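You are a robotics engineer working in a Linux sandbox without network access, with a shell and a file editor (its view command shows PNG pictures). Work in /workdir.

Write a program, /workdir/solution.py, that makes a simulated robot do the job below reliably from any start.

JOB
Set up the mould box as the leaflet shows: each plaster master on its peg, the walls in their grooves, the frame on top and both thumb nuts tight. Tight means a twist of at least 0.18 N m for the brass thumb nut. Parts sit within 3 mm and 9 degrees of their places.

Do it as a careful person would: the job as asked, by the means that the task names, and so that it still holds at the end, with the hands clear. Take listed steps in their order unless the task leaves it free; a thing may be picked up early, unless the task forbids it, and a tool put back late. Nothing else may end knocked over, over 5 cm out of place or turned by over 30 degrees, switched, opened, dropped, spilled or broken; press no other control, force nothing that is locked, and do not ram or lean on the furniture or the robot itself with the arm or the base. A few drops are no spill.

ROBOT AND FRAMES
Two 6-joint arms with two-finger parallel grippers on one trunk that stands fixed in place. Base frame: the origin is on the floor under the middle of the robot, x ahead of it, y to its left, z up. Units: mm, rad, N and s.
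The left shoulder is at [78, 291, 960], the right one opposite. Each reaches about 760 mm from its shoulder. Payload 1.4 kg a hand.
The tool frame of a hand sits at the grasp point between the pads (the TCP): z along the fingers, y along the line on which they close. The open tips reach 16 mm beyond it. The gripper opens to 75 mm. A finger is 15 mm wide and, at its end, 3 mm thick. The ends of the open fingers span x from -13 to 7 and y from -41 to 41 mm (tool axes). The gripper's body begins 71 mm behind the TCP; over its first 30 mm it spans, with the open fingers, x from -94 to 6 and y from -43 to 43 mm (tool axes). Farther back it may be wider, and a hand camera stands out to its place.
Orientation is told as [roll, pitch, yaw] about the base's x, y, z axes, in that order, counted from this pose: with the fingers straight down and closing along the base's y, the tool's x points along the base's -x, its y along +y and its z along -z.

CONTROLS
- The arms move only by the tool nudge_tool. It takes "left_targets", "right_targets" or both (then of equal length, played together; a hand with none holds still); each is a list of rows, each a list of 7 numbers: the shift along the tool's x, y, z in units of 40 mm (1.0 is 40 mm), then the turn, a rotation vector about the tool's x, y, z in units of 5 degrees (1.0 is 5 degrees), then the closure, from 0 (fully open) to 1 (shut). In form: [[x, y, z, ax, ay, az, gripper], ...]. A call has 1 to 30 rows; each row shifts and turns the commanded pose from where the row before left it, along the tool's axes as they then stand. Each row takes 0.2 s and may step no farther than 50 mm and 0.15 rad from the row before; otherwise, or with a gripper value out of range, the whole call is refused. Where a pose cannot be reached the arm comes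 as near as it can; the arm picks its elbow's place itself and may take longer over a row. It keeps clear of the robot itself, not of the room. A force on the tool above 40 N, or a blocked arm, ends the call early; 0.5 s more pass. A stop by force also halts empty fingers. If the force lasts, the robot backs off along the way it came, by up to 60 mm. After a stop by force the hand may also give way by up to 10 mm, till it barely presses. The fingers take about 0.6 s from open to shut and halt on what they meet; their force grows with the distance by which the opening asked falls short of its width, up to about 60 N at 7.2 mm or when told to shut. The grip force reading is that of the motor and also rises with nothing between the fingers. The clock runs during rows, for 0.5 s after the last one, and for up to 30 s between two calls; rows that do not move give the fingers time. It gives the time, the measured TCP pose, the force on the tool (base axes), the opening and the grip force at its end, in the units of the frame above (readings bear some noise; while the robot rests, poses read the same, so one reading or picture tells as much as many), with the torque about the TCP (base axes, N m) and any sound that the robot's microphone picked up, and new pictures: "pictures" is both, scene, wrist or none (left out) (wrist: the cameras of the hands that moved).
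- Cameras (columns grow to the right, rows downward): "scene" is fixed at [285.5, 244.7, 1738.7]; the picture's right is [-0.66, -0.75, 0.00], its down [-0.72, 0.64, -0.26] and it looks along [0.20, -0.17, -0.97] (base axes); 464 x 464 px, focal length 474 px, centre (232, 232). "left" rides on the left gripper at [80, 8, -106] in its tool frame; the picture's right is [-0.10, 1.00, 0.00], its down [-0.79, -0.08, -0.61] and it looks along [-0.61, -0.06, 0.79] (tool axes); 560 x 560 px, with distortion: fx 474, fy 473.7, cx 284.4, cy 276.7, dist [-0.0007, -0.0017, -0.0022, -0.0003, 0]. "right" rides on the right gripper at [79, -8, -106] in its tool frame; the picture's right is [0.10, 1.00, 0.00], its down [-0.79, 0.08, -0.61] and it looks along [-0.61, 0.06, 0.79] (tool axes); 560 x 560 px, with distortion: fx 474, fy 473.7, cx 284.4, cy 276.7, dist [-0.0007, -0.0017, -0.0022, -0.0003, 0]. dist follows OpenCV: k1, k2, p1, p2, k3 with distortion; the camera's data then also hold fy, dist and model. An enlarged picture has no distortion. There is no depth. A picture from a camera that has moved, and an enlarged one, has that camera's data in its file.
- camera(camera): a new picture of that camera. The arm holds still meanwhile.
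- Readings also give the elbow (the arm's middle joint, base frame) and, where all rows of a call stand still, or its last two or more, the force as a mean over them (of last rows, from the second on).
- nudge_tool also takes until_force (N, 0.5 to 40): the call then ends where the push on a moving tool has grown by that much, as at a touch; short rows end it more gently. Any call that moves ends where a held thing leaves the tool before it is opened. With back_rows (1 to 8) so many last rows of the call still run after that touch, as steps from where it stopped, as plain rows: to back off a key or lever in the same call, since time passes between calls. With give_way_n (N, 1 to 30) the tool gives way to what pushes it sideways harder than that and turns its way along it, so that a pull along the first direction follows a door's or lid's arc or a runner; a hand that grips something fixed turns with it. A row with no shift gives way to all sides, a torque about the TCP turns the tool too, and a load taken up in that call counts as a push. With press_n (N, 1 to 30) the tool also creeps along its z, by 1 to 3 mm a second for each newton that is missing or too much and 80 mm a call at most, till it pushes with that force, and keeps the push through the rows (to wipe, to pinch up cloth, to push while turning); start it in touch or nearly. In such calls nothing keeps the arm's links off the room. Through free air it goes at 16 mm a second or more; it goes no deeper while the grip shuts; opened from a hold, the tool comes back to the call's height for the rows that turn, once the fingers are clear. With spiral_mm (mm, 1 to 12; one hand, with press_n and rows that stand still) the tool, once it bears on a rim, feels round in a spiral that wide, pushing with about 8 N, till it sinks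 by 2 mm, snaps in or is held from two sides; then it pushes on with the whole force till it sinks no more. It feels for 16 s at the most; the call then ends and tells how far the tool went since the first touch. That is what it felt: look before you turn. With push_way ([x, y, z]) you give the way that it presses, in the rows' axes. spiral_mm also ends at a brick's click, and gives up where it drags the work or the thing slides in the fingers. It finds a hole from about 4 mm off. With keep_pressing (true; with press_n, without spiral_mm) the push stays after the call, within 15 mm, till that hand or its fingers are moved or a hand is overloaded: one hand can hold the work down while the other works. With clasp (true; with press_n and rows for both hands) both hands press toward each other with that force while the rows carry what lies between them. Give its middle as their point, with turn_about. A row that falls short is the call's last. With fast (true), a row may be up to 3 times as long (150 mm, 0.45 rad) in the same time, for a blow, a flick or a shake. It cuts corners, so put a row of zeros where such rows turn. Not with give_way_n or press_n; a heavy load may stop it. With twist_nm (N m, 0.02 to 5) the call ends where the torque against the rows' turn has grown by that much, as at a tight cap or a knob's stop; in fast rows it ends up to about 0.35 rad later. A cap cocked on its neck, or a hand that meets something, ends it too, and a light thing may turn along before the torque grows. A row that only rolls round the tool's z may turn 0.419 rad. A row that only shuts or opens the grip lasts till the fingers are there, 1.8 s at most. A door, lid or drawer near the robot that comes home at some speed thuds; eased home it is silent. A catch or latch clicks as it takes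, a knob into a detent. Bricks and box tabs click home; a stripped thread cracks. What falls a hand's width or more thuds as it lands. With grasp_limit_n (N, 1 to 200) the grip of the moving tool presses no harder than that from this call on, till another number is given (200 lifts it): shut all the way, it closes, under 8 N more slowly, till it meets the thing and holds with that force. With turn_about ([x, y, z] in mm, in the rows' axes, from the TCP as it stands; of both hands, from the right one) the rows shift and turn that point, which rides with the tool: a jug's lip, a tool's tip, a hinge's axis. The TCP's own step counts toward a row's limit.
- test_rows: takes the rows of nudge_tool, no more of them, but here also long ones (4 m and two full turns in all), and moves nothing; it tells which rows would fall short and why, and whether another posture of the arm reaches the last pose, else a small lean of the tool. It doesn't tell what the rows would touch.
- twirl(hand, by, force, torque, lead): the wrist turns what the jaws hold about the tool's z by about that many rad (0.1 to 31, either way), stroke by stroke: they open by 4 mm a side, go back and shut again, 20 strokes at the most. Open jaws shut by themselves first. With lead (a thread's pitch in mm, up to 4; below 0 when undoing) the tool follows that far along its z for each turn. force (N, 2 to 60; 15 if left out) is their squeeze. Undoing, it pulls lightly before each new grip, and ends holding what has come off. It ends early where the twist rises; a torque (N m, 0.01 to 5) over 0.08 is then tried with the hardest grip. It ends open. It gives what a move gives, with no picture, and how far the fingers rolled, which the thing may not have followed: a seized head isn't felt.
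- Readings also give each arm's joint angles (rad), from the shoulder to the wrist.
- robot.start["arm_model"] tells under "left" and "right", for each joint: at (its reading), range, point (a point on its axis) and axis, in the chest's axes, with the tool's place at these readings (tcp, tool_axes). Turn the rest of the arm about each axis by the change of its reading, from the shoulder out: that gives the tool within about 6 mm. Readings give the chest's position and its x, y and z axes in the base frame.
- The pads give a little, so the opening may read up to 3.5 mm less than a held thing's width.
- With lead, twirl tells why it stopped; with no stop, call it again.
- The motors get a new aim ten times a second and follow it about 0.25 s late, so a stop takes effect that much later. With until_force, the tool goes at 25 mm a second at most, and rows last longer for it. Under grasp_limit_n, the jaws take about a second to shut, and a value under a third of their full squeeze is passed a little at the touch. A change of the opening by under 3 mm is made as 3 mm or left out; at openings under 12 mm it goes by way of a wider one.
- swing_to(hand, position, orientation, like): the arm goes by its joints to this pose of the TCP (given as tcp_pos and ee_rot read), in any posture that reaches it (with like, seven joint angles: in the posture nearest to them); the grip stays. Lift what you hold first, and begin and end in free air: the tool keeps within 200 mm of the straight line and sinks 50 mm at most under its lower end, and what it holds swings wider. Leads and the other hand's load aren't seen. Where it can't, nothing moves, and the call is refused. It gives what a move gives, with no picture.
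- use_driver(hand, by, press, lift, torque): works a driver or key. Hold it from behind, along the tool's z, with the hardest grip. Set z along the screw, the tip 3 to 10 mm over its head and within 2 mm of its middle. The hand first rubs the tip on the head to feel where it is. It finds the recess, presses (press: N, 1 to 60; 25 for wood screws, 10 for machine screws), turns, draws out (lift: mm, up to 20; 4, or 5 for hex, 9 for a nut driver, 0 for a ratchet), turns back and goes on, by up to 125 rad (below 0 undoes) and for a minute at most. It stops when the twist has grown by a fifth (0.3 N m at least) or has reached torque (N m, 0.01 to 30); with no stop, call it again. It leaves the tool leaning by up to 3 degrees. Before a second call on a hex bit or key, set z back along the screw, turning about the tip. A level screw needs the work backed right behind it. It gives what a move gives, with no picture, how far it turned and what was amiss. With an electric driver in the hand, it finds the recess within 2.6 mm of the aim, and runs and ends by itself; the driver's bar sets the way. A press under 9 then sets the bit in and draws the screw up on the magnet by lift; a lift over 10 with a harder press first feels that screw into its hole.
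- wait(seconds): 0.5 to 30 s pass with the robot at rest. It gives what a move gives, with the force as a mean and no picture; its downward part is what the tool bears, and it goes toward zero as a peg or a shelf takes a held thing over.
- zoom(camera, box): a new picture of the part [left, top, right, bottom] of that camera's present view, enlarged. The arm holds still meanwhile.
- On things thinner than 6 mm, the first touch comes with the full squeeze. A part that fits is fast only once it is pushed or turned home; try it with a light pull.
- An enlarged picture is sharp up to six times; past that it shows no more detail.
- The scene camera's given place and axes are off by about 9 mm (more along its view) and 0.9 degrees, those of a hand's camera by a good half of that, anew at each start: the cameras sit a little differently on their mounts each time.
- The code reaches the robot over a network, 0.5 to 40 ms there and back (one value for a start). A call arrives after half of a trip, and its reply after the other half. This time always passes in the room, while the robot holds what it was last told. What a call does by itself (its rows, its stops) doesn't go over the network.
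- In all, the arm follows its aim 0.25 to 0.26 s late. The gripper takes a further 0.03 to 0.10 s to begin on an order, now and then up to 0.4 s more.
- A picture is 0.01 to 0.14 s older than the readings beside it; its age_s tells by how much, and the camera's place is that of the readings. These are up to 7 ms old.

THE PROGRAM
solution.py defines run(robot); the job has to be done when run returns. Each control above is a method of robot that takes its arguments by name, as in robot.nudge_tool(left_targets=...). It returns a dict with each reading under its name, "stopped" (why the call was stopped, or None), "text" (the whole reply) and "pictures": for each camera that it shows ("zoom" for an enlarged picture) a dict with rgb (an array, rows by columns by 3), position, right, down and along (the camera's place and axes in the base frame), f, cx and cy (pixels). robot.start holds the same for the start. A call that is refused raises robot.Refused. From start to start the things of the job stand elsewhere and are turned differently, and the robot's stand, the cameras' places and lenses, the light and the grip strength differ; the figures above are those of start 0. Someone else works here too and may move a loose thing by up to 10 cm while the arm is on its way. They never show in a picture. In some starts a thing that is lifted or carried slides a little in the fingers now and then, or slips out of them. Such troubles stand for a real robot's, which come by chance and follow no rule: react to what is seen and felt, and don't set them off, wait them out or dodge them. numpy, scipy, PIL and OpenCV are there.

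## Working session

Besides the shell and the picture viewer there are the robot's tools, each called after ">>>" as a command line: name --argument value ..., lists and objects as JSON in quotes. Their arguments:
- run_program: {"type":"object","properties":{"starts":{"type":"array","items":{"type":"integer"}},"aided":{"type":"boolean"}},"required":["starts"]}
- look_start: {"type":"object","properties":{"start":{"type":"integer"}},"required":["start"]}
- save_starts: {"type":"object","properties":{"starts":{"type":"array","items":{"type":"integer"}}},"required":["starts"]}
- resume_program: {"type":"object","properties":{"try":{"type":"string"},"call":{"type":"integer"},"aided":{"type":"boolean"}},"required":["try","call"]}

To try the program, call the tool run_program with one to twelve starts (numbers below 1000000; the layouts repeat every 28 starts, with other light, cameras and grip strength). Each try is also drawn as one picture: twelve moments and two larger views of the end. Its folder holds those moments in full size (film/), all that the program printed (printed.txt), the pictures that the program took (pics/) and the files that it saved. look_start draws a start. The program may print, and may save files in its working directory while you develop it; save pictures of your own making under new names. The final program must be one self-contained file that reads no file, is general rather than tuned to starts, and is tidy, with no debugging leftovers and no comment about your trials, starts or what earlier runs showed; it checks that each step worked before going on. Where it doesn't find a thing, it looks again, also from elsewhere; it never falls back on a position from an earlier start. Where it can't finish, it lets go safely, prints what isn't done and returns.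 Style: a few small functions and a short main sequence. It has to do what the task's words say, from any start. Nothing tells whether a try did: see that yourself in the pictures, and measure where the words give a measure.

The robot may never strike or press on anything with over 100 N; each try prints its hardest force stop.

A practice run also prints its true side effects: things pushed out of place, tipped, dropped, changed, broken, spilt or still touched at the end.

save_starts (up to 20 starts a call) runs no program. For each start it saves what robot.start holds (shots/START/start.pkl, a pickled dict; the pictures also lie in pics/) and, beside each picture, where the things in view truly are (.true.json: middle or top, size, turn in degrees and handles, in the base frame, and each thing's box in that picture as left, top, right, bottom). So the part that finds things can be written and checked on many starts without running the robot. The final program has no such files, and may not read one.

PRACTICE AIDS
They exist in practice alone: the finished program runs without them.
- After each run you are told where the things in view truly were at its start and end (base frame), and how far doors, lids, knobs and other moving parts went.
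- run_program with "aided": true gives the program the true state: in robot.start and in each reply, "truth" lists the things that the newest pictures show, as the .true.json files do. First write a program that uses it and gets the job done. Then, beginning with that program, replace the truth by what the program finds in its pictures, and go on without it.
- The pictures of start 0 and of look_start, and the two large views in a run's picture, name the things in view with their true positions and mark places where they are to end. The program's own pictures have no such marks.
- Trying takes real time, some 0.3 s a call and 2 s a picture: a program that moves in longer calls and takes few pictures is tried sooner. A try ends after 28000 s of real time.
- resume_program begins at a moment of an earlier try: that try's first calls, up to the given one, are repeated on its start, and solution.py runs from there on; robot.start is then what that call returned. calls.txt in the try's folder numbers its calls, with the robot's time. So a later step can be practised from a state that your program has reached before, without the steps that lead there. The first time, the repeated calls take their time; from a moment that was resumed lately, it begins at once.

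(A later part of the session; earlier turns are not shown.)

>>> run_program --starts '[2,6,4,13,14,15,16,17,18,19,20,22]' --aided true

```text
start 2: the program ran to its end; ended at 63 s after 43 calls; force stops 0; side effects: none; picture: runs/012_start2/film.png
truly, at the start (base frame, mm): grooved mould plate middle [557.0, 92.0, 776.0], turned -79.0 degrees; wall block master middle [683.0, 126.0, 749.0], turned 45.0 degrees; double step master middle [724.0, 362.0, 751.0], turned -51.0 degrees; fluted column master middle [413.0, 196.0, 752.0], turned 174.0 degrees; floor square master middle [382.0, 119.0, 746.0], turned 131.0 degrees; long mould wall middle [596.0, 360.0, 767.0], turned -72.0 degrees; short mould wall middle [517.0, 334.0, 767.0], turned -72.0 degrees; long mould wall middle [556.0, 347.0, 767.0], turned -72.0 degrees; short mould wall middle [477.0, 321.0, 767.0], turned -72.0 degrees; clamping frame middle [559.0, -189.0, 757.0], turned -84.0 degrees; brass thumb nut middle [403.0, -48.0, 747.0], turned 37.0 degrees; brass thumb nut middle [442.0, 120.0, 747.0], turned 175.0 degrees; ribbed parts rest middle [559.0, -189.0, 747.0], turned -84.0 degrees; door middle [-100.0, 672.0, 999.0], turned to 0.0 degrees (shut 0.0, open 100.0); slotted parts holder middle [537.0, 341.0, 749.0], turned -72.0 degrees
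truly, at the end (base frame, mm): grooved mould plate middle [557.0, 92.0, 776.0], turned -79.0 degrees; wall block master middle [683.0, 126.0, 749.0], turned 45.0 degrees; double step master middle [724.0, 362.0, 751.0], turned -51.0 degrees; fluted column master middle [413.0, 196.0, 752.0], turned 174.0 degrees; floor square master middle [382.0, 119.0, 746.0], turned 131.0 degrees; long mould wall middle [596.0, 360.0, 767.0], turned -72.0 degrees; short mould wall middle [517.0, 334.0, 767.0], turned -72.0 degrees; long mould wall middle [556.0, 347.0, 767.0], turned -72.0 degrees; short mould wall middle [477.0, 321.0, 767.0], turned -72.0 degrees; clamping frame middle [559.0, -189.0, 757.0], turned -84.0 degrees; brass thumb nut middle [403.0, -48.0, 747.0], turned 37.0 degrees; brass thumb nut middle [442.0, 120.0, 747.0], turned 175.0 degrees; slotted parts holder middle [537.0, 341.0, 749.0], turned -72.0 degrees; ribbed parts rest middle [559.0, -189.0, 747.0], turned -84.0 degrees
truly, parts that move: door turns from 0 (shut) to 100 (open) degrees: 0 at the start, 0 to 0 on the way, 0 at the end

start 6: the program ran to its end; ended at 63 s after 43 calls; force stops 0; side effects: none; picture: runs/012_start6/film.png
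truly, at the start (base frame, mm): grooved mould plate middle [525.0, 28.0, 776.0], turned -92.0 degrees; wall block master middle [737.0, 250.0, 749.0], turned 149.0 degrees; double step master middle [451.0, 269.0, 751.0], turned 92.0 degrees; fluted column master middle [376.0, -52.0, 752.0], turned -73.0 degrees; floor square master middle [412.0, -328.0, 746.0], turned -100.0 degrees; long mould wall middle [642.0, 247.0, 767.0], turned -92.0 degrees; short mould wall middle [558.0, 250.0, 767.0], turned -92.0 degrees; long mould wall middle [600.0, 249.0, 767.0], turned -92.0 degrees; short mould wall middle [516.0, 251.0, 767.0], turned -92.0 degrees; clamping frame middle [624.0, -260.0, 757.0], turned -86.0 degrees; brass thumb nut middle [460.0, -199.0, 747.0], turned 10.0 degrees; brass thumb nut middle [413.0, 91.0, 747.0], turned -36.0 degrees; door lever middle [189.0, 622.0, 1021.0], turned to -0.0 degrees (shut 0.0, open 40.0); door middle [-100.0, 622.0, 999.0], turned to 0.0 degrees (shut 0.0, open 100.0); ribbed parts rest middle [624.0, -260.0, 747.0], turned -86.0 degrees; slotted parts holder middle [579.0, 249.0, 749.0], turned -92.0 degrees
truly, at the end (base frame, mm): grooved mould plate middle [525.0, 28.0, 776.0], turned -92.0 degrees; wall block master middle [737.0, 250.0, 749.0], turned 149.0 degrees; double step master middle [451.0, 269.0, 751.0], turned 92.0 degrees; fluted column master middle [376.0, -52.0, 752.0], turned -73.0 degrees; floor square master middle [412.0, -328.0, 746.0], turned -100.0 degrees; long mould wall middle [642.0, 247.0, 767.0], turned -92.0 degrees; short mould wall middle [558.0, 250.0, 767.0], turned -92.0 degrees; long mould wall middle [600.0, 249.0, 767.0], turned -92.0 degrees; short mould wall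 middle [516.0, 251.0, 767.0], turned -92.0 degrees; clamping frame middle [624.0, -260.0, 757.0], turned -86.0 degrees; brass thumb nut middle [460.0, -199.0, 747.0], turned 10.0 degrees; brass thumb nut middle [413.0, 91.0, 747.0], turned -36.0 degrees; door lever middle [189.0, 622.0, 1021.0], turned to -0.0 degrees (shut 0.0, open 40.0); slotted parts holder middle [579.0, 249.0, 749.0], turned -92.0 degrees; door middle [-100.0, 622.0, 999.0], turned to 0.0 degrees (shut 0.0, open 100.0)
truly, parts that move: door lever turns from 0 (shut) to 40 (open) degrees: -0 at the start, -0 to -0 on the way, -0 at the end; door turns from 0 (shut) to 100 (open) degrees: 0 at the start, 0 to 0 on the way, 0 at the end

start 4: the program ran to its end; ended at 63 s after 43 calls; force stops 0; side effects: none; picture: runs/012_start4/film.png
truly, at the start (base frame, mm): grooved mould plate middle [426.0, 85.0, 776.0], turned -14.0 degrees; wall block master middle [331.0, 336.0, 749.0], turned 160.0 degrees; double step master middle [272.0, 16.0, 751.0], turned -112.0 degrees; fluted column master middle [351.0, -137.0, 752.0], turned -20.0 degrees; floor square master middle [281.0, -125.0, 746.0], turned -48.0 degrees; long mould wall middle [545.0, 350.0, 767.0], turned -97.0 degrees; short mould wall middle [462.0, 361.0, 767.0], turned -97.0 degrees; long mould wall middle [503.0, 355.0, 767.0], turned -97.0 degrees; short mould wall middle [420.0, 366.0, 767.0], turned -97.0 degrees; clamping frame middle [486.0, -147.0, 757.0], turned -94.0 degrees; brass thumb nut middle [412.0, 246.0, 747.0], turned -91.0 degrees; brass thumb nut middle [273.0, 87.0, 747.0], turned -107.0 degrees; ribbed parts rest middle [486.0, -147.0, 747.0], turned -94.0 degrees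; slotted parts holder middle [482.0, 358.0, 749.0], turned -97.0 degrees; leaflet middle [755.0, 86.0, 873.0], turned -83.0 degrees
truly, at the end (base frame, mm): grooved mould plate middle [426.0, 85.0, 776.0], turned -14.0 degrees; wall block master middle [331.0, 336.0, 749.0], turned 160.0 degrees; double step master middle [272.0, 16.0, 751.0], turned -112.0 degrees; fluted column master middle [351.0, -137.0, 752.0], turned -20.0 degrees; floor square master middle [281.0, -125.0, 746.0], turned -48.0 degrees; long mould wall middle [545.0, 350.0, 767.0], turned -97.0 degrees; short mould wall middle [462.0, 361.0, 767.0], turned -97.0 degrees; long mould wall middle [503.0, 355.0, 767.0], turned -97.0 degrees; short mould wall middle [420.0, 366.0, 767.0], turned -97.0 degrees; clamping frame middle [486.0, -147.0, 757.0], turned -94.0 degrees; brass thumb nut middle [412.0, 246.0, 747.0], turned -91.0 degrees; brass thumb nut middle [273.0, 87.0, 747.0], turned -107.0 degrees; slotted parts holder middle [482.0, 358.0, 749.0], turned -97.0 degrees; ribbed parts rest middle [486.0, -147.0, 747.0], turned -94.0 degrees

start 13: the program ran to its end; ended at 63 s after 43 calls; force stops 0; side effects: none; picture: runs/012_start13/film.png
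truly, at the start (base frame, mm): grooved mould plate middle [344.0, 193.0, 776.0], turned -101.0 degrees; wall block master middle [497.0, 468.0, 749.0], turned -3.0 degrees; double step master middle [448.0, 499.0, 751.0], turned -179.0 degrees; fluted column master middle [704.0, -1.0, 752.0], turned -129.0 degrees; floor square master middle [620.0, 165.0, 746.0], turned 171.0 degrees; long mould wall middle [597.0, 382.0, 767.0], turned -83.0 degrees; short mould wall middle [514.0, 372.0, 767.0], turned -83.0 degrees; long mould wall middle [555.0, 377.0, 767.0], turned -83.0 degrees; short mould wall middle [472.0, 367.0, 767.0], turned -83.0 degrees; clamping frame middle [515.0, -75.0, 757.0], turned -85.0 degrees; brass thumb nut middle [474.0, 105.0, 747.0], turned -148.0 degrees; brass thumb nut middle [539.0, 206.0, 747.0], turned 151.0 degrees; ribbed parts rest middle [515.0, -75.0, 747.0], turned -85.0 degrees; slotted parts holder middle [535.0, 374.0, 749.0], turned -83.0 degrees; door middle [-150.0, 772.0, 999.0], turned to 0.0 degrees (shut 0.0, open 100.0)
truly, at the end (base frame, mm): grooved mould plate middle [344.0, 193.0, 776.0], turned -101.0 degrees; wall block master middle [497.0, 468.0, 749.0], turned -3.0 degrees; double step master middle [448.0, 499.0, 751.0], turned -179.0 degrees; fluted column master middle [704.0, -1.0, 752.0], turned -129.0 degrees; floor square master middle [620.0, 165.0, 746.0], turned 171.0 degrees; long mould wall middle [597.0, 382.0, 767.0], turned -83.0 degrees; short mould wall middle [514.0, 372.0, 767.0], turned -83.0 degrees; long mould wall middle [555.0, 377.0, 767.0], turned -83.0 degrees; short mould wall middle [472.0, 367.0, 767.0], turned -83.0 degrees; clamping frame middle [515.0, -75.0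, 757.0], turned -85.0 degrees; brass thumb nut middle [474.0, 105.0, 747.0], turned -148.0 degrees; brass thumb nut middle [539.0, 206.0, 747.0], turned 151.0 degrees; slotted parts holder middle [535.0, 374.0, 749.0], turned -83.0 degrees
truly, parts that move: door turns from 0 (shut) to 100 (open) degrees: 0 at the start, 0 to 0 on the way, 0 at the end

start 14: the program ran to its end; ended at 63 s after 43 calls; force stops 0; side effects: none; picture: runs/012_start14/film.png
truly, at the start (base frame, mm): grooved mould plate middle [555.0, 12.0, 776.0], turned -136.0 degrees; wall block master middle [415.0, -8.0, 749.0], turned -82.0 degrees; double step master middle [411.0, 242.0, 751.0], turned -5.0 degrees; fluted column master middle [364.0, -162.0, 752.0], turned -176.0 degrees; floor square master middle [367.0, -289.0, 746.0], turned -168.0 degrees; long mould wall middle [673.0, 258.0, 767.0], turned -87.0 degrees; short mould wall middle [589.0, 254.0, 767.0], turned -87.0 degrees; long mould wall middle [631.0, 256.0, 767.0], turned -87.0 degrees; short mould wall middle [547.0, 252.0, 767.0], turned -87.0 degrees; clamping frame middle [553.0, -223.0, 757.0], turned -120.0 degrees; brass thumb nut middle [335.0, 31.0, 747.0], turned -70.0 degrees; brass thumb nut middle [387.0, -108.0, 747.0], turned 165.0 degrees; ribbed parts rest middle [553.0, -223.0, 747.0], turned -120.0 degrees; door middle [-100.0, 622.0, 999.0], turned to 0.0 degrees (shut 0.0, open 100.0); slotted parts holder middle [610.0, 255.0, 749.0], turned -87.0 degrees
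truly, at the end (base frame, mm): grooved mould plate middle [555.0, 12.0, 776.0], turned -136.0 degrees; wall block master middle [415.0, -8.0, 749.0], turned -82.0 degrees; double step master middle [411.0, 242.0, 751.0], turned -5.0 degrees; fluted column master middle [364.0, -162.0, 752.0], turned -176.0 degrees; floor square master middle [367.0, -289.0, 746.0], turned -168.0 degrees; long mould wall middle [673.0, 258.0, 767.0], turned -87.0 degrees; short mould wall middle [589.0, 254.0, 767.0], turned -87.0 degrees; long mould wall middle [631.0, 256.0, 767.0], turned -87.0 degrees; short mould wall middle [547.0, 252.0, 767.0], turned -87.0 degrees; clamping frame middle [553.0, -223.0, 757.0], turned -120.0 degrees; brass thumb nut middle [335.0, 31.0, 747.0], turned -70.0 degrees; brass thumb nut middle [387.0, -108.0, 747.0], turned 165.0 degrees; ribbed parts rest middle [553.0, -223.0, 747.0], turned -120.0 degrees; slotted parts holder middle [610.0, 255.0, 749.0], turned -87.0 degrees; door middle [-100.0, 622.0, 999.0], turned to 0.0 degrees (shut 0.0, open 100.0)
truly, parts that move: door turns from 0 (shut) to 100 (open) degrees: 0 at the start, 0 to 0 on the way, 0 at the end

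start 15: the program ran to its end; ended at 62 s after 43 calls; force stops 0; side effects: none; picture: runs/012_start15/film.png
truly, at the start (base frame, mm): grooved mould plate middle [508.0, 93.0, 776.0], turned -91.0 degrees; wall block master middle [404.0, 90.0, 749.0], turned 133.0 degrees; double step master middle [361.0, 171.0, 751.0], turned 135.0 degrees; fluted column master middle [613.0, 145.0, 752.0], turned -90.0 degrees; floor square master middle [354.0, 96.0, 746.0], turned 70.0 degrees; long mould wall middle [493.0, 317.0, 767.0], turned -88.0 degrees; short mould wall middle [409.0, 314.0, 767.0], turned -88.0 degrees; long mould wall middle [451.0, 315.0, 767.0], turned -88.0 degrees; short mould wall middle [367.0, 312.0, 767.0], turned -88.0 degrees; clamping frame middle [529.0, -143.0, 757.0], turned -76.0 degrees; brass thumb nut middle [304.0, 90.0, 747.0], turned -28.0 degrees; brass thumb nut middle [387.0, 3.0, 747.0], turned 167.0 degrees; slotted parts holder middle [430.0, 314.0, 749.0], turned -88.0 degrees; ribbed parts rest middle [529.0, -143.0, 747.0], turned -76.0 degrees
truly, at the end (base frame, mm): grooved mould plate middle [508.0, 93.0, 776.0], turned -91.0 degrees; wall block master middle [404.0, 90.0, 749.0], turned 133.0 degrees; double step master middle [361.0, 171.0, 751.0], turned 135.0 degrees; fluted column master middle [613.0, 145.0, 752.0], turned -90.0 degrees; floor square master middle [354.0, 96.0, 746.0], turned 70.0 degrees; long mould wall middle [493.0, 317.0, 767.0], turned -88.0 degrees; short mould wall middle [409.0, 314.0, 767.0], turned -88.0 degrees; long mould wall middle [451.0, 315.0, 767.0], turned -88.0 degrees; short mould wall middle [367.0, 312.0, 767.0], turned -88.0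 degrees; clamping frame middle [529.0, -143.0, 757.0], turned -76.0 degrees; brass thumb nut middle [304.0, 90.0, 747.0], turned -28.0 degrees; brass thumb nut middle [387.0, 3.0, 747.0], turned 167.0 degrees; slotted parts holder middle [430.0, 314.0, 749.0], turned -88.0 degrees; ribbed parts rest middle [529.0, -143.0, 747.0], turned -76.0 degrees

start 16: the program ran to its end; ended at 63 s after 43 calls; force stops 0; side effects: none; picture: runs/012_start16/film.png
truly, at the start (base frame, mm): grooved mould plate middle [558.0, 102.0, 776.0], turned -94.0 degrees; wall block master middle [357.0, 204.0, 749.0], turned 13.0 degrees; double step master middle [366.0, 423.0, 751.0], turned -23.0 degrees; fluted column master middle [390.0, 71.0, 752.0], turned 140.0 degrees; floor square master middle [477.0, -54.0, 746.0], turned -133.0 degrees; long mould wall middle [581.0, 343.0, 767.0], turned -64.0 degrees; short mould wall middle [506.0, 306.0, 767.0], turned -64.0 degrees; long mould wall middle [543.0, 325.0, 767.0], turned -64.0 degrees; short mould wall middle [468.0, 288.0, 767.0], turned -64.0 degrees; clamping frame middle [497.0, -209.0, 757.0], turned -75.0 degrees; brass thumb nut middle [410.0, 191.0, 747.0], turned 10.0 degrees; brass thumb nut middle [306.0, -9.0, 747.0], turned -82.0 degrees; slotted parts holder middle [524.0, 316.0, 749.0], turned -64.0 degrees; ribbed parts rest middle [497.0, -209.0, 747.0], turned -75.0 degrees
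truly, at the end (base frame, mm): grooved mould plate middle [558.0, 102.0, 776.0], turned -94.0 degrees; wall block master middle [357.0, 204.0, 749.0], turned 13.0 degrees; double step master middle [366.0, 423.0, 751.0], turned -23.0 degrees; fluted column master middle [390.0, 71.0, 752.0], turned 140.0 degrees; floor square master middle [477.0, -54.0, 746.0], turned -133.0 degrees; long mould wall middle [581.0, 343.0, 767.0], turned -64.0 degrees; short mould wall middle [506.0, 306.0, 767.0], turned -64.0 degrees; long mould wall middle [543.0, 325.0, 767.0], turned -64.0 degrees; short mould wall middle [468.0, 288.0, 767.0], turned -64.0 degrees; clamping frame middle [497.0, -209.0, 757.0], turned -75.0 degrees; brass thumb nut middle [410.0, 191.0, 747.0], turned 10.0 degrees; brass thumb nut middle [306.0, -9.0, 747.0], turned -82.0 degrees; slotted parts holder middle [524.0, 316.0, 749.0], turned -64.0 degrees; ribbed parts rest middle [497.0, -209.0, 747.0], turned -75.0 degrees

start 17: the program ran to its end; ended at 62 s after 43 calls; force stops 0; side effects: none; picture: runs/012_start17/film.png
truly, at the start (base frame, mm): grooved mould plate middle [477.0, 19.0, 776.0], turned 101.0 degrees; wall block master middle [267.0, 214.0, 749.0], turned -147.0 degrees; double step master middle [358.0, -37.0, 751.0], turned -169.0 degrees; fluted column master middle [317.0, 62.0, 752.0], turned 83.0 degrees; floor square master middle [248.0, -5.0, 746.0], turned 72.0 degrees; long mould wall middle [509.0, 278.0, 767.0], turned -57.0 degrees; short mould wall middle [439.0, 232.0, 767.0], turned -57.0 degrees; long mould wall middle [474.0, 255.0, 767.0], turned -57.0 degrees; short mould wall middle [404.0, 209.0, 767.0], turned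 -57.0 degrees; clamping frame middle [482.0, -266.0, 757.0], turned -82.0 degrees; brass thumb nut middle [268.0, -163.0, 747.0], turned -23.0 degrees; brass thumb nut middle [386.0, -186.0, 747.0], turned 138.0 degrees; ribbed parts rest middle [482.0, -266.0, 747.0], turned -82.0 degrees; slotted parts holder middle [456.0, 244.0, 749.0], turned -57.0 degrees
truly, at the end (base frame, mm): grooved mould plate middle [477.0, 19.0, 776.0], turned 101.0 degrees; wall block master middle [267.0, 214.0, 749.0], turned -147.0 degrees; double step master middle [358.0, -37.0, 751.0], turned -169.0 degrees; fluted column master middle [317.0, 62.0, 752.0], turned 83.0 degrees; floor square master middle [248.0, -5.0, 746.0], turned 72.0 degrees; long mould wall middle [509.0, 278.0, 767.0], turned -57.0 degrees; short mould wall middle [439.0, 232.0, 767.0], turned -57.0 degrees; long mould wall middle [474.0, 255.0, 767.0], turned -57.0 degrees; short mould wall middle [404.0, 209.0, 767.0], turned -57.0 degrees; clamping frame middle [482.0, -266.0, 757.0], turned -82.0 degrees; brass thumb nut middle [268.0, -163.0, 747.0], turned -23.0 degrees; brass thumb nut middle [386.0, -186.0, 747.0], turned 138.0 degrees; slotted parts holder middle [456.0, 244.0, 749.0], turned -57.0 degrees; ribbed parts rest middle [482.0, -266.0, 747.0], turned -82.0 degrees

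start 18: the program ran to its end; ended at 64 s after 43 calls; force stops 0; side effects: none; picture: runs/012_start18/film.png
truly, at the start (base frame, mm): grooved mould plate middle [533.0, -59.0, 776.0], turned 89.0 degrees; wall block master middle [311.0, 122.0, 749.0], turned -146.0 degrees; double step master middle [369.0, -38.0, 751.0], turned -112.0 degrees; fluted column master middle [399.0, 26.0, 752.0], turned 44.0 degrees; floor square master middle [394.0, -257.0, 746.0], turned 126.0 degrees; long mould wall middle [584.0, 235.0, 767.0], turned -74.0 degrees; short mould wall middle [503.0, 211.0, 767.0], turned -74.0 degrees; long mould wall middle [544.0, 223.0, 767.0], turned -74.0 degrees; short mould wall middle [463.0, 200.0, 767.0], turned -74.0 degrees; clamping frame middle [621.0, -280.0, 757.0], turned -85.0 degrees; brass thumb nut middle [315.0, -261.0, 747.0], turned 147.0 degrees; brass thumb nut middle [338.0, -166.0, 747.0], turned 149.0 degrees; ribbed parts rest middle [621.0, -280.0, 747.0], turned -85.0 degrees; slotted parts holder middle [524.0, 217.0, 749.0], turned -74.0 degrees; door middle [-150.0, 572.0, 999.0], turned to 0.0 degrees (shut 0.0, open 100.0)
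truly, at the end (base frame, mm): grooved mould plate middle [533.0, -59.0, 776.0], turned 89.0 degrees; wall block master middle [311.0, 122.0, 749.0], turned -146.0 degrees; double step master middle [369.0, -38.0, 751.0], turned -112.0 degrees; fluted column master middle [399.0, 26.0, 752.0], turned 44.0 degrees; floor square master middle [394.0, -257.0, 746.0], turned 126.0 degrees; long mould wall middle [584.0, 235.0, 767.0], turned -74.0 degrees; short mould wall middle [503.0, 211.0, 767.0], turned -74.0 degrees; long mould wall middle [544.0, 223.0, 767.0], turned -74.0 degrees; short mould wall middle [463.0, 200.0, 767.0], turned -74.0 degrees; clamping frame middle [621.0, -280.0, 757.0], turned -85.0 degrees; brass thumb nut middle [315.0, -261.0, 747.0], turned 147.0 degrees; brass thumb nut middle [338.0, -166.0, 747.0], turned 149.0 degrees; slotted parts holder middle [524.0, 217.0, 749.0], turned -74.0 degrees; ribbed parts rest middle [621.0, -280.0, 747.0], turned -85.0 degrees
truly, parts that move: door turns from 0 (shut) to 100 (open) degrees: 0 at the start, 0 to 0 on the way, 0 at the end

start 19: the program ran to its end; ended at 63 s after 43 calls; force stops 0; side effects: none; picture: runs/012_start19/film.png
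truly, at the start (base frame, mm): grooved mould plate middle [532.0, 79.0, 776.0], turned 34.0 degrees; wall block master middle [349.0, 44.0, 749.0], turned 156.0 degrees; double step master middle [506.0, 444.0, 751.0], turned 157.0 degrees; fluted column master middle [284.0, -195.0, 752.0], turned -65.0 degrees; floor square master middle [462.0, -97.0, 746.0], turned 95.0 degrees; long mould wall middle [464.0, 287.0, 767.0], turned -85.0 degrees; short mould wall middle [381.0, 280.0, 767.0], turned -85.0 degrees; long mould wall middle [422.0, 283.0, 767.0], turned -85.0 degrees; short mould wall middle [339.0, 276.0, 767.0], turned -85.0 degrees; clamping frame middle [591.0, -169.0, 757.0], turned -93.0 degrees; brass thumb nut middle [340.0, -56.0, 747.0], turned -73.0 degrees; brass thumb nut middle [339.0, 93.0, 747.0], turned -94.0 degrees; slotted parts holder middle [402.0, 281.0, 749.0], turned -85.0 degrees; ribbed parts rest middle [591.0, -169.0, 747.0], turned -93.0 degrees
truly, at the end (base frame, mm): grooved mould plate middle [532.0, 79.0, 776.0], turned 34.0 degrees; wall block master middle [349.0, 44.0, 749.0], turned 156.0 degrees; double step master middle [506.0, 444.0, 751.0], turned 157.0 degrees; fluted column master middle [284.0, -195.0, 752.0], turned -65.0 degrees; floor square master middle [462.0, -97.0, 746.0], turned 95.0 degrees; long mould wall middle [464.0, 287.0, 767.0], turned -85.0 degrees; short mould wall middle [381.0, 280.0, 767.0], turned -85.0 degrees; long mould wall middle [422.0, 283.0, 767.0], turned -85.0 degrees; short mould wall middle [339.0, 276.0, 767.0], turned -85.0 degrees; clamping frame middle [591.0, -169.0, 757.0], turned -93.0 degrees; brass thumb nut middle [340.0, -56.0, 747.0], turned -73.0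 degrees; brass thumb nut middle [339.0, 93.0, 747.0], turned -94.0 degrees; slotted parts holder middle [402.0, 281.0, 749.0], turned -85.0 degrees

start 20: the program ran to its end; ended at 62 s after 43 calls; force stops 0; side effects: none; picture: runs/012_start20/film.png
truly, at the start (base frame, mm): grooved mould plate middle [474.0, 91.0, 776.0], turned 102.0 degrees; wall block master middle [237.0, 155.0, 749.0], turned 120.0 degrees; double step master middle [278.0, 70.0, 751.0], turned -56.0 degrees; fluted column master middle [242.0, -113.0, 752.0], turned -36.0 degrees; floor square master middle [342.0, 13.0, 746.0], turned -129.0 degrees; long mould wall middle [524.0, 297.0, 767.0], turned -78.0 degrees; short mould wall middle [442.0, 280.0, 767.0], turned -78.0 degrees; long mould wall middle [483.0, 289.0, 767.0], turned -78.0 degrees; short mould wall middle [400.0, 272.0, 767.0], turned -78.0 degrees; clamping frame middle [509.0, -152.0, 757.0], turned -81.0 degrees; brass thumb nut middle [337.0, -103.0, 747.0], turned -24.0 degrees; brass thumb nut middle [308.0, -222.0, 747.0], turned -55.0 degrees; ribbed parts rest middle [509.0, -152.0, 747.0], turned -81.0 degrees; slotted parts holder middle [462.0, 285.0, 749.0], turned -78.0 degrees
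truly, at the end (base frame, mm): grooved mould plate middle [474.0, 91.0, 776.0], turned 102.0 degrees; wall block master middle [237.0, 155.0, 749.0], turned 120.0 degrees; double step master middle [278.0, 70.0, 751.0], turned -56.0 degrees; fluted column master middle [242.0, -113.0, 752.0], turned -36.0 degrees; floor square master middle [342.0, 13.0, 746.0], turned -129.0 degrees; long mould wall middle [524.0, 297.0, 767.0], turned -78.0 degrees; short mould wall middle [442.0, 280.0, 767.0], turned -78.0 degrees; long mould wall middle [483.0, 289.0, 767.0], turned -78.0 degrees; short mould wall middle [400.0, 272.0, 767.0], turned -78.0 degrees; clamping frame middle [509.0, -152.0, 757.0], turned -81.0 degrees; brass thumb nut middle [337.0, -103.0, 747.0], turned -24.0 degrees; brass thumb nut middle [308.0, -222.0, 747.0], turned -55.0 degrees; slotted parts holder middle [462.0, 285.0, 749.0], turned -78.0 degrees; ribbed parts rest middle [509.0, -152.0, 747.0], turned -81.0 degrees

start 22: the program ran to its end; ended at 63 s after 43 calls; force stops 0; side effects: none; picture: runs/012_start22/film.png
truly, at the start (base frame, mm): grooved mould plate middle [554.0, 203.0, 776.0], turned -94.0 degrees; wall block master middle [422.0, 150.0, 749.0], turned 133.0 degrees; double step master middle [350.0, 464.0, 751.0], turned 178.0 degrees; fluted column master middle [492.0, -16.0, 752.0], turned 95.0 degrees; floor square master middle [409.0, 74.0, 746.0], turned -108.0 degrees; long mould wall middle [572.0, 432.0, 767.0], turned -90.0 degrees; short mould wall middle [488.0, 432.0, 767.0], turned -90.0 degrees; long mould wall middle [530.0, 432.0, 767.0], turned -90.0 degrees; short mould wall middle [446.0, 432.0, 767.0],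 turned -90.0 degrees; clamping frame middle [641.0, -17.0, 757.0], turned -79.0 degrees; brass thumb nut middle [495.0, 61.0, 747.0], turned 55.0 degrees; brass thumb nut middle [682.0, 132.0, 747.0], turned -164.0 degrees; slotted parts holder middle [509.0, 432.0, 749.0], turned -90.0 degrees; door middle [-100.0, 772.0, 999.0], turned to 0.0 degrees (shut 0.0, open 100.0); ribbed parts rest middle [641.0, -17.0, 747.0], turned -79.0 degrees
truly, at the end (base frame, mm): grooved mould plate middle [554.0, 203.0, 776.0], turned -94.0 degrees; wall block master middle [422.0, 150.0, 749.0], turned 133.0 degrees; double step master middle [350.0, 464.0, 751.0], turned 178.0 degrees; fluted column master middle [492.0, -16.0, 752.0], turned 95.0 degrees; floor square master middle [409.0, 74.0, 746.0], turned -108.0 degrees; long mould wall middle [572.0, 432.0, 767.0], turned -90.0 degrees; short mould wall middle [488.0, 432.0, 767.0], turned -90.0 degrees; long mould wall middle [530.0, 432.0, 767.0], turned -90.0 degrees; short mould wall middle [446.0, 432.0, 767.0], turned -90.0 degrees; clamping frame middle [641.0, -17.0, 757.0], turned -79.0 degrees; brass thumb nut middle [495.0, 61.0, 747.0], turned 55.0 degrees; brass thumb nut middle [682.0, 132.0, 747.0], turned -164.0 degrees; slotted parts holder middle [509.0, 432.0, 749.0], turned -90.0 degrees
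truly, parts that move: door turns from 0 (shut) to 100 (open) degrees: 0 at the start, 0 to 0 on the way, 0 at the end
```

```bash
cd /workdir; ls; ls src dev runs | head -100; wc -l src/*; cat src/a_base.py src/b_view.py
```

```text
data
dev
pics
runs
shots
solution.py
src
start0
v
dev:
base0.py
build.sh
e1.py
e2.py
e3.py
e4.py
e5.py
e6.py
grid.py
kin.py
lay.py
lib.py
m.py
m2.py
meas.py
mont.py
pl.py
rect.py
t1.py
t2.py
t3.py
t4.py
t5.py
t6.py
tfind.py

runs:
002_start1
004_start0
004_start2
004_start7
005_start0
006_start0
007_start0
008_start0
008_start4
009_start0
010_start0
011_start0
011_start1
011_start10
011_start11
011_start2
011_start3
011_start4
011_start5
011_start6
011_start7
011_start8
011_start9
012_start13
012_start14
012_start15
012_start16
012_start17
012_start18
012_start19
012_start2
012_start20
012_start22
012_start4
012_start6

src:
a_base.py
b_view.py
c_shape.py
d_hand.py
dbg.py
e_find.py
   85 src/a_base.py
  178 src/b_view.py
  212 src/c_shape.py
  231 src/d_hand.py
   29 src/dbg.py
  113 src/e_find.py
  848 total
"""Sets up the mould box: masters on their pegs, walls, frame and thumb nuts.

All places are in the frame of the cutting mat, whose grid tells each wrist picture's true pose.
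"""
import copy
import itertools

import cv2
import numpy as np
from scipy import fft
from scipy.optimize import linear_sum_assignment
from scipy.spatial import ConvexHull, cKDTree
from scipy.spatial.transform import Rotation

TABLE = 740.0
MAT = 740.3
PITCH = 12.7
UP = np.array([0.0, 0.0, 1.0])
DOWN = np.diag([-1.0, 1.0, -1.0])


class Trouble(Exception):
    """A step could not be done."""


# ---------------------------------------------------------------- poses

def rot(vector):
    return cv2.Rodrigues(np.array(vector, float))[0]


def rotvec(R):
    return Rotation.from_matrix(R).as_rotvec()


def pose(p=(0, 0, 0), R=np.eye(3)):
    T = np.eye(4)
    T[:3, :3], T[:3, 3] = R, p
    return T


def flat(x, y, yaw=0.0, z=TABLE):
    """The pose of a thing that stands level."""
    return pose((x, y, z), rot(UP * yaw))


def downward(p, yaw, lean=0.0):
    """A tool pose; a lean above zero points the fingers away from the camera's side."""
    return pose(p, rot(UP * yaw) @ rot([0, -lean, 0]) @ DOWN)


def inv(T):
    return pose(-T[:3, :3].T @ T[:3, 3], T[:3, :3].T)


def at(T, points):
    return np.asarray(points, float) @ T[:3, :3].T + T[:3, 3]


def raised(T, dz):
    return pose(T[:3, 3] + UP * dz, T[:3, :3])


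def nudged(T, step):
    """T shifted and turned along its own axes."""
    return T @ pose(step[:3], rot(step[3:]))


def gap(A, B):
    """The shift and the turn from A to B, in the mat's axes."""
    return np.r_[B[:3, 3] - A[:3, 3], rotvec(B[:3, :3] @ A[:3, :3].T)]


def yaw_of(T):
    return np.arctan2(-T[0, 1], T[1, 1])


def wrap(x, period=2 * np.pi):
    return x - np.round(x / period) * period


def norm(v):
    return np.linalg.norm(v, axis=-1)


# ---------------------------------------------------------------- pictures

class View:
    """A picture, its lens and its camera's pose T."""

    def __init__(self, picture):
        self.rgb = picture["rgb"]
        self.f = picture["f"]
        self.K = np.array([[self.f, 0, picture["cx"] - 0.5],
                           [0, picture.get("fy", self.f), picture["cy"] - 0.5], [0, 0, 1]])
        self.dist = np.array(picture.get("dist", np.zeros(5)), float)
        axes = np.array([picture["right"], picture["down"], picture["along"]]).T
        self.T = pose(picture["position"], Rotation.from_matrix(axes).as_matrix())
        blurred = cv2.GaussianBlur(self.rgb.astype("f4"), (0, 0), 0.7)
        self.smooth = cv2.morphologyEx(blurred, cv2.MORPH_OPEN, cv2.getStructuringElement(cv2.MORPH_ELLIPSE, (5, 5)))
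        self.hand = []

    def hide_hand(self, mount, width):
        """Notes what the fingers and their rail hide."""
        self.hand = [np.unique(ConvexHull(at(inv(mount), s)).equations.round(3), axis=0) for s in hand_solids(width)]
        self.clear = np.pad(np.ones((548, 548), "f4"), 6)
        for solid in hand_solids(width):
            cv2.fillConvexPoly(self.clear, cv2.convexHull(self.pixels(at(inv(mount), solid)).astype("i4")), 0)
        self.clear = cv2.erode(self.clear, np.ones((9, 9)))

    def shows(self, points, solids=()):
        local = at(inv(self.T), points)
        shown = (abs(self.pixels(local) - 279.5) < 273).all(1) & (local[:, 2] > 20)
        shown[shown] = ~hidden(np.zeros(3), local[shown], self.hand) & ~hidden(self.T[:3, 3], points[shown], solids)
        return shown

    def rays(self, pixels):
        p = cv2.undistortPoints(np.asarray(pixels, float).reshape(-1, 1, 2), self.K, self.dist)
        return np.c_[p.reshape(-1, 2), np.ones(len(p))]

    def pixels(self, points):
        """Where points, given in the camera's axes, show."""
        depth = np.maximum(points[..., 2], 5.0)
        x, y = points[..., 0] / depth, points[..., 1] / depth
        k1, k2, p1, p2, _ = self.dist
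        r = np.minimum(x * x + y * y, 2)
        k = 1 + k1 * r + k2 * r * r
        bent = np.stack([x * k + 2 * p1 * x * y + p2 * (r + 2 * x * x),
                         y * k + p1 * (r + 2 * y * y) + 2 * p2 * x * y], -1)
        return bent * np.diag(self.K)[:2] + self.K[:2, 2]

    def project(self, points):
        return self.pixels(at(inv(self.T), points))

    def ground(self, pixels, z=TABLE):
        d = self.rays(pixels) @ self.T[:3, :3].T
        return self.T[:3, 3] + d * ((z - self.T[2, 3]) / np.minimum(d[:, 2:], -1e-3))

    def sample(self, image, pixels):
        p = np.asarray(pixels, np.float32)
        grid = p.reshape(len(p), -1, 2)
        found = cv2.remap(image, grid, None, cv2.INTER_LINEAR, borderMode=cv2.BORDER_REPLICATE)
        return found.reshape(p.shape[:-1] + image.shape[2:])


def line_bits(rgb):
    """Short straight pieces of the mat's lines: middle, direction, strength and length."""
    g = cv2.GaussianBlur(np.log(rgb.astype("f4").mean(2) + 12), (0, 0), 1.3)
    gy, gx = np.gradient(g)
    gxy, gxx = np.gradient(gx)
    gyy = np.gradient(gy, axis=0)
    half = np.hypot((gxx - gyy) / 2, gxy)
    across, along = (gxx + gyy) / 2 - half, (gxx + gyy) / 2 + half
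    angle = 0.5 * np.arctan2(-2 * gxy, gyy - gxx)
    nx, ny = np.cos(angle), np.sin(angle)
    t = -(gx * nx + gy * ny) / np.minimum(across, -1e-6)
    colour = cv2.GaussianBlur(rgb.astype("f4"), (0, 0), 2)
    ridge = (across < -0.004) & (abs(along) < -0.25 * across) & (np.maximum(abs(t * nx), abs(t * ny)) < 0.55)
    ridge &= np.ptp(colour, axis=2) < 0.35 * colour.max(2) + 4
    ridge[:4] = ridge[-4:] = ridge[:, :4] = ridge[:, -4:] = False
    label = cv2.connectedComponents(ridge.astype("u1"))[1]
    v, u = np.nonzero(label)
    bit = np.unique(label[v, u] * 1000 + u // 24 * 30 + v // 24, return_inverse=True)[1]
    count = np.bincount(bit)

    def mean(values):
        return np.bincount(bit, values) / count

    x, y = u + (t * nx)[v, u], v + (t * ny)[v, u]
    dx, dy = x - mean(x)[bit], y - mean(y)[bit]
    xx, yy, xy = mean(dx * dx), mean(dy * dy), mean(dx * dy)
    slope = 0.5 * np.arctan2(2 * xy, xx - yy)
    keep = (count >= 4) & ((xx + yy) / 2 - np.hypot((xx - yy) / 2, xy) < 0.15)
    return (np.c_[mean(x), mean(y)][keep], np.c_[np.cos(slope), np.sin(slope)][keep],
            mean(-across[v, u])[keep], count[keep])


class Grid:
    """The mat's lines as one picture shows them, and the camera pose R, C that lays them on the grid."""

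    def __init__(self, view):
        self.f, self.R, self.C = view.f, view.T[:3, :3].copy(), view.T[:3, 3].copy()
        pixels, tangent, strength, count = line_bits(view.rgb)
        rays = view.rays(pixels)
        normal = np.cross(rays, view.rays(pixels + tangent) - rays) @ self.R.T
        d = rays @ self.R.T
        coarse = (self.C[2] - MAT) * norm(d) / np.maximum(d[:, 2] ** 2, 1e-6) / self.f
        weight = np.minimum(strength / 0.02, 1) * np.minimum(count / 12, 1) * (d[:, 2] < -0.15) * (coarse < 2)
        angle = np.arctan2(normal[:, 1], normal[:, 0])
        turn = np.angle((weight * np.exp(4j * angle)).sum()) / 4
        self.R = rot(-UP * turn) @ self.R
        keep = (weight > 0) & (np.cos(4 * (angle - turn)) > 0.6)
        self.family = (np.cos(2 * (angle - turn)) < 0).astype(int)[keep]
        self.rays, self.weight, self.strength = rays[keep], weight[keep], strength[keep]

    def places(self):
        """Each bit's coordinate across its line, its derivatives by the pose, and its scatter."""
        d, height = self.rays @ self.R.T, self.C[2] - MAT
        slope = d[np.arange(len(d)), self.family] / -d[:, 2]
        by_shift = np.eye(3)[self.family]
        by_shift[:, 2] = slope
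        by_ray = by_shift * (height / -d[:, 2:])
        scatter = np.hypot(norm((by_ray @ self.R)[:, :2]) / self.f / 2, 0.3)
        return self.C[self.family] + height * slope, np.c_[by_shift, np.cross(d, by_ray)], scatter

    def improve(self, miss, J, weight, scale, damping):
        w = weight / (1 + (miss / scale) ** 2) ** 2
        H = (J.T * w) @ J
        step = -np.linalg.solve(H + np.diag([1e-2] * 3 + [damping] * 3), (J.T * w) @ miss)
        self.C, self.R = self.C + step[:3], rot(step[3:]) @ self.R
        return H

    def fit_spacing(self):
        """Tilt and height from the spacing of ever more distant pairs of bits."""
        d = self.rays @ self.R.T
        tree = cKDTree(np.c_[d[:, :2] * (self.C[2] - MAT) / -d[:, 2:], self.family * 1e4])
        for radius in (20, 40, 80, 160):
            pairs = tree.query_pairs(radius, output_type="ndarray")
            a, b = np.random.default_rng(0).permutation(pairs)[:4000].T
            for scale in (5, 3, 2, 1.5):
                x, J, scatter = self.places()
                s = np.hypot(scatter[a], scatter[b])
                self.improve(wrap(x[a] - x[b], PITCH) / s, (J[a] - J[b]) / s[:, None],
                             self.weight[a] * self.weight[b], scale, 1e3)

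    def fit_lines(self):
        """The whole pose; returns its information matrix and which bits lie on lines."""
        x, J, scatter = self.places()
        phase = self.weight / scatter ** 2 * np.exp(2j * np.pi * x / PITCH)
        for k in (0, 1):
            self.C[k] -= np.angle(phase[self.family == k].sum()) / (2 * np.pi) * PITCH
        for scale in (4, 3, 2.5, 2, 2):
            x, J, scatter = self.places()
            miss = wrap(x, PITCH) / scatter
            H = self.improve(miss, J / scatter[:, None], self.weight, scale, 1e-2)
        return H, abs(miss) < 2

    def count_lines(self, good, guess):
        """Every fourth line is bold: that and the guessed place tell which line is which."""
        line = np.round(self.places()[0] / PITCH) % 4
        for k in (0, 1):
            sets = [self.strength[good & (self.family == k) & (line == j)] for j in range(4)]
            bold = np.array([np.minimum(s, 0.08).mean() if len(s) > 3 else np.nan for s in sets])
            clear = not np.isnan(bold).any() and bold.max() > 1.2 * np.sort(bold)[-2]
            if clear:
                self.C[k] -= np.argmax(bold) * PITCH
            self.C[k] = guess[k] + wrap(self.C[k] - guess[k], PITCH * (4 if clear else 1))


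def mat_pose(view):
    """The camera's true pose near view.T and its information matrix, or None if too little grid shows."""
    grid = Grid(view)
    if np.bincount(grid.family, minlength=2).min() < 12:
        return None
    grid.fit_spacing()
    H, good = grid.fit_lines()
    grid.count_lines(good, view.T[:3, 3])
    view.grid = (int(good.sum()), round(float(grid.weight[good].sum() / grid.weight.sum()), 2))  #dbg
    if good.sum() < 40 or grid.weight[good].sum() < 0.5 * grid.weight.sum():
        return None
    return pose(grid.C, grid.R), H
```

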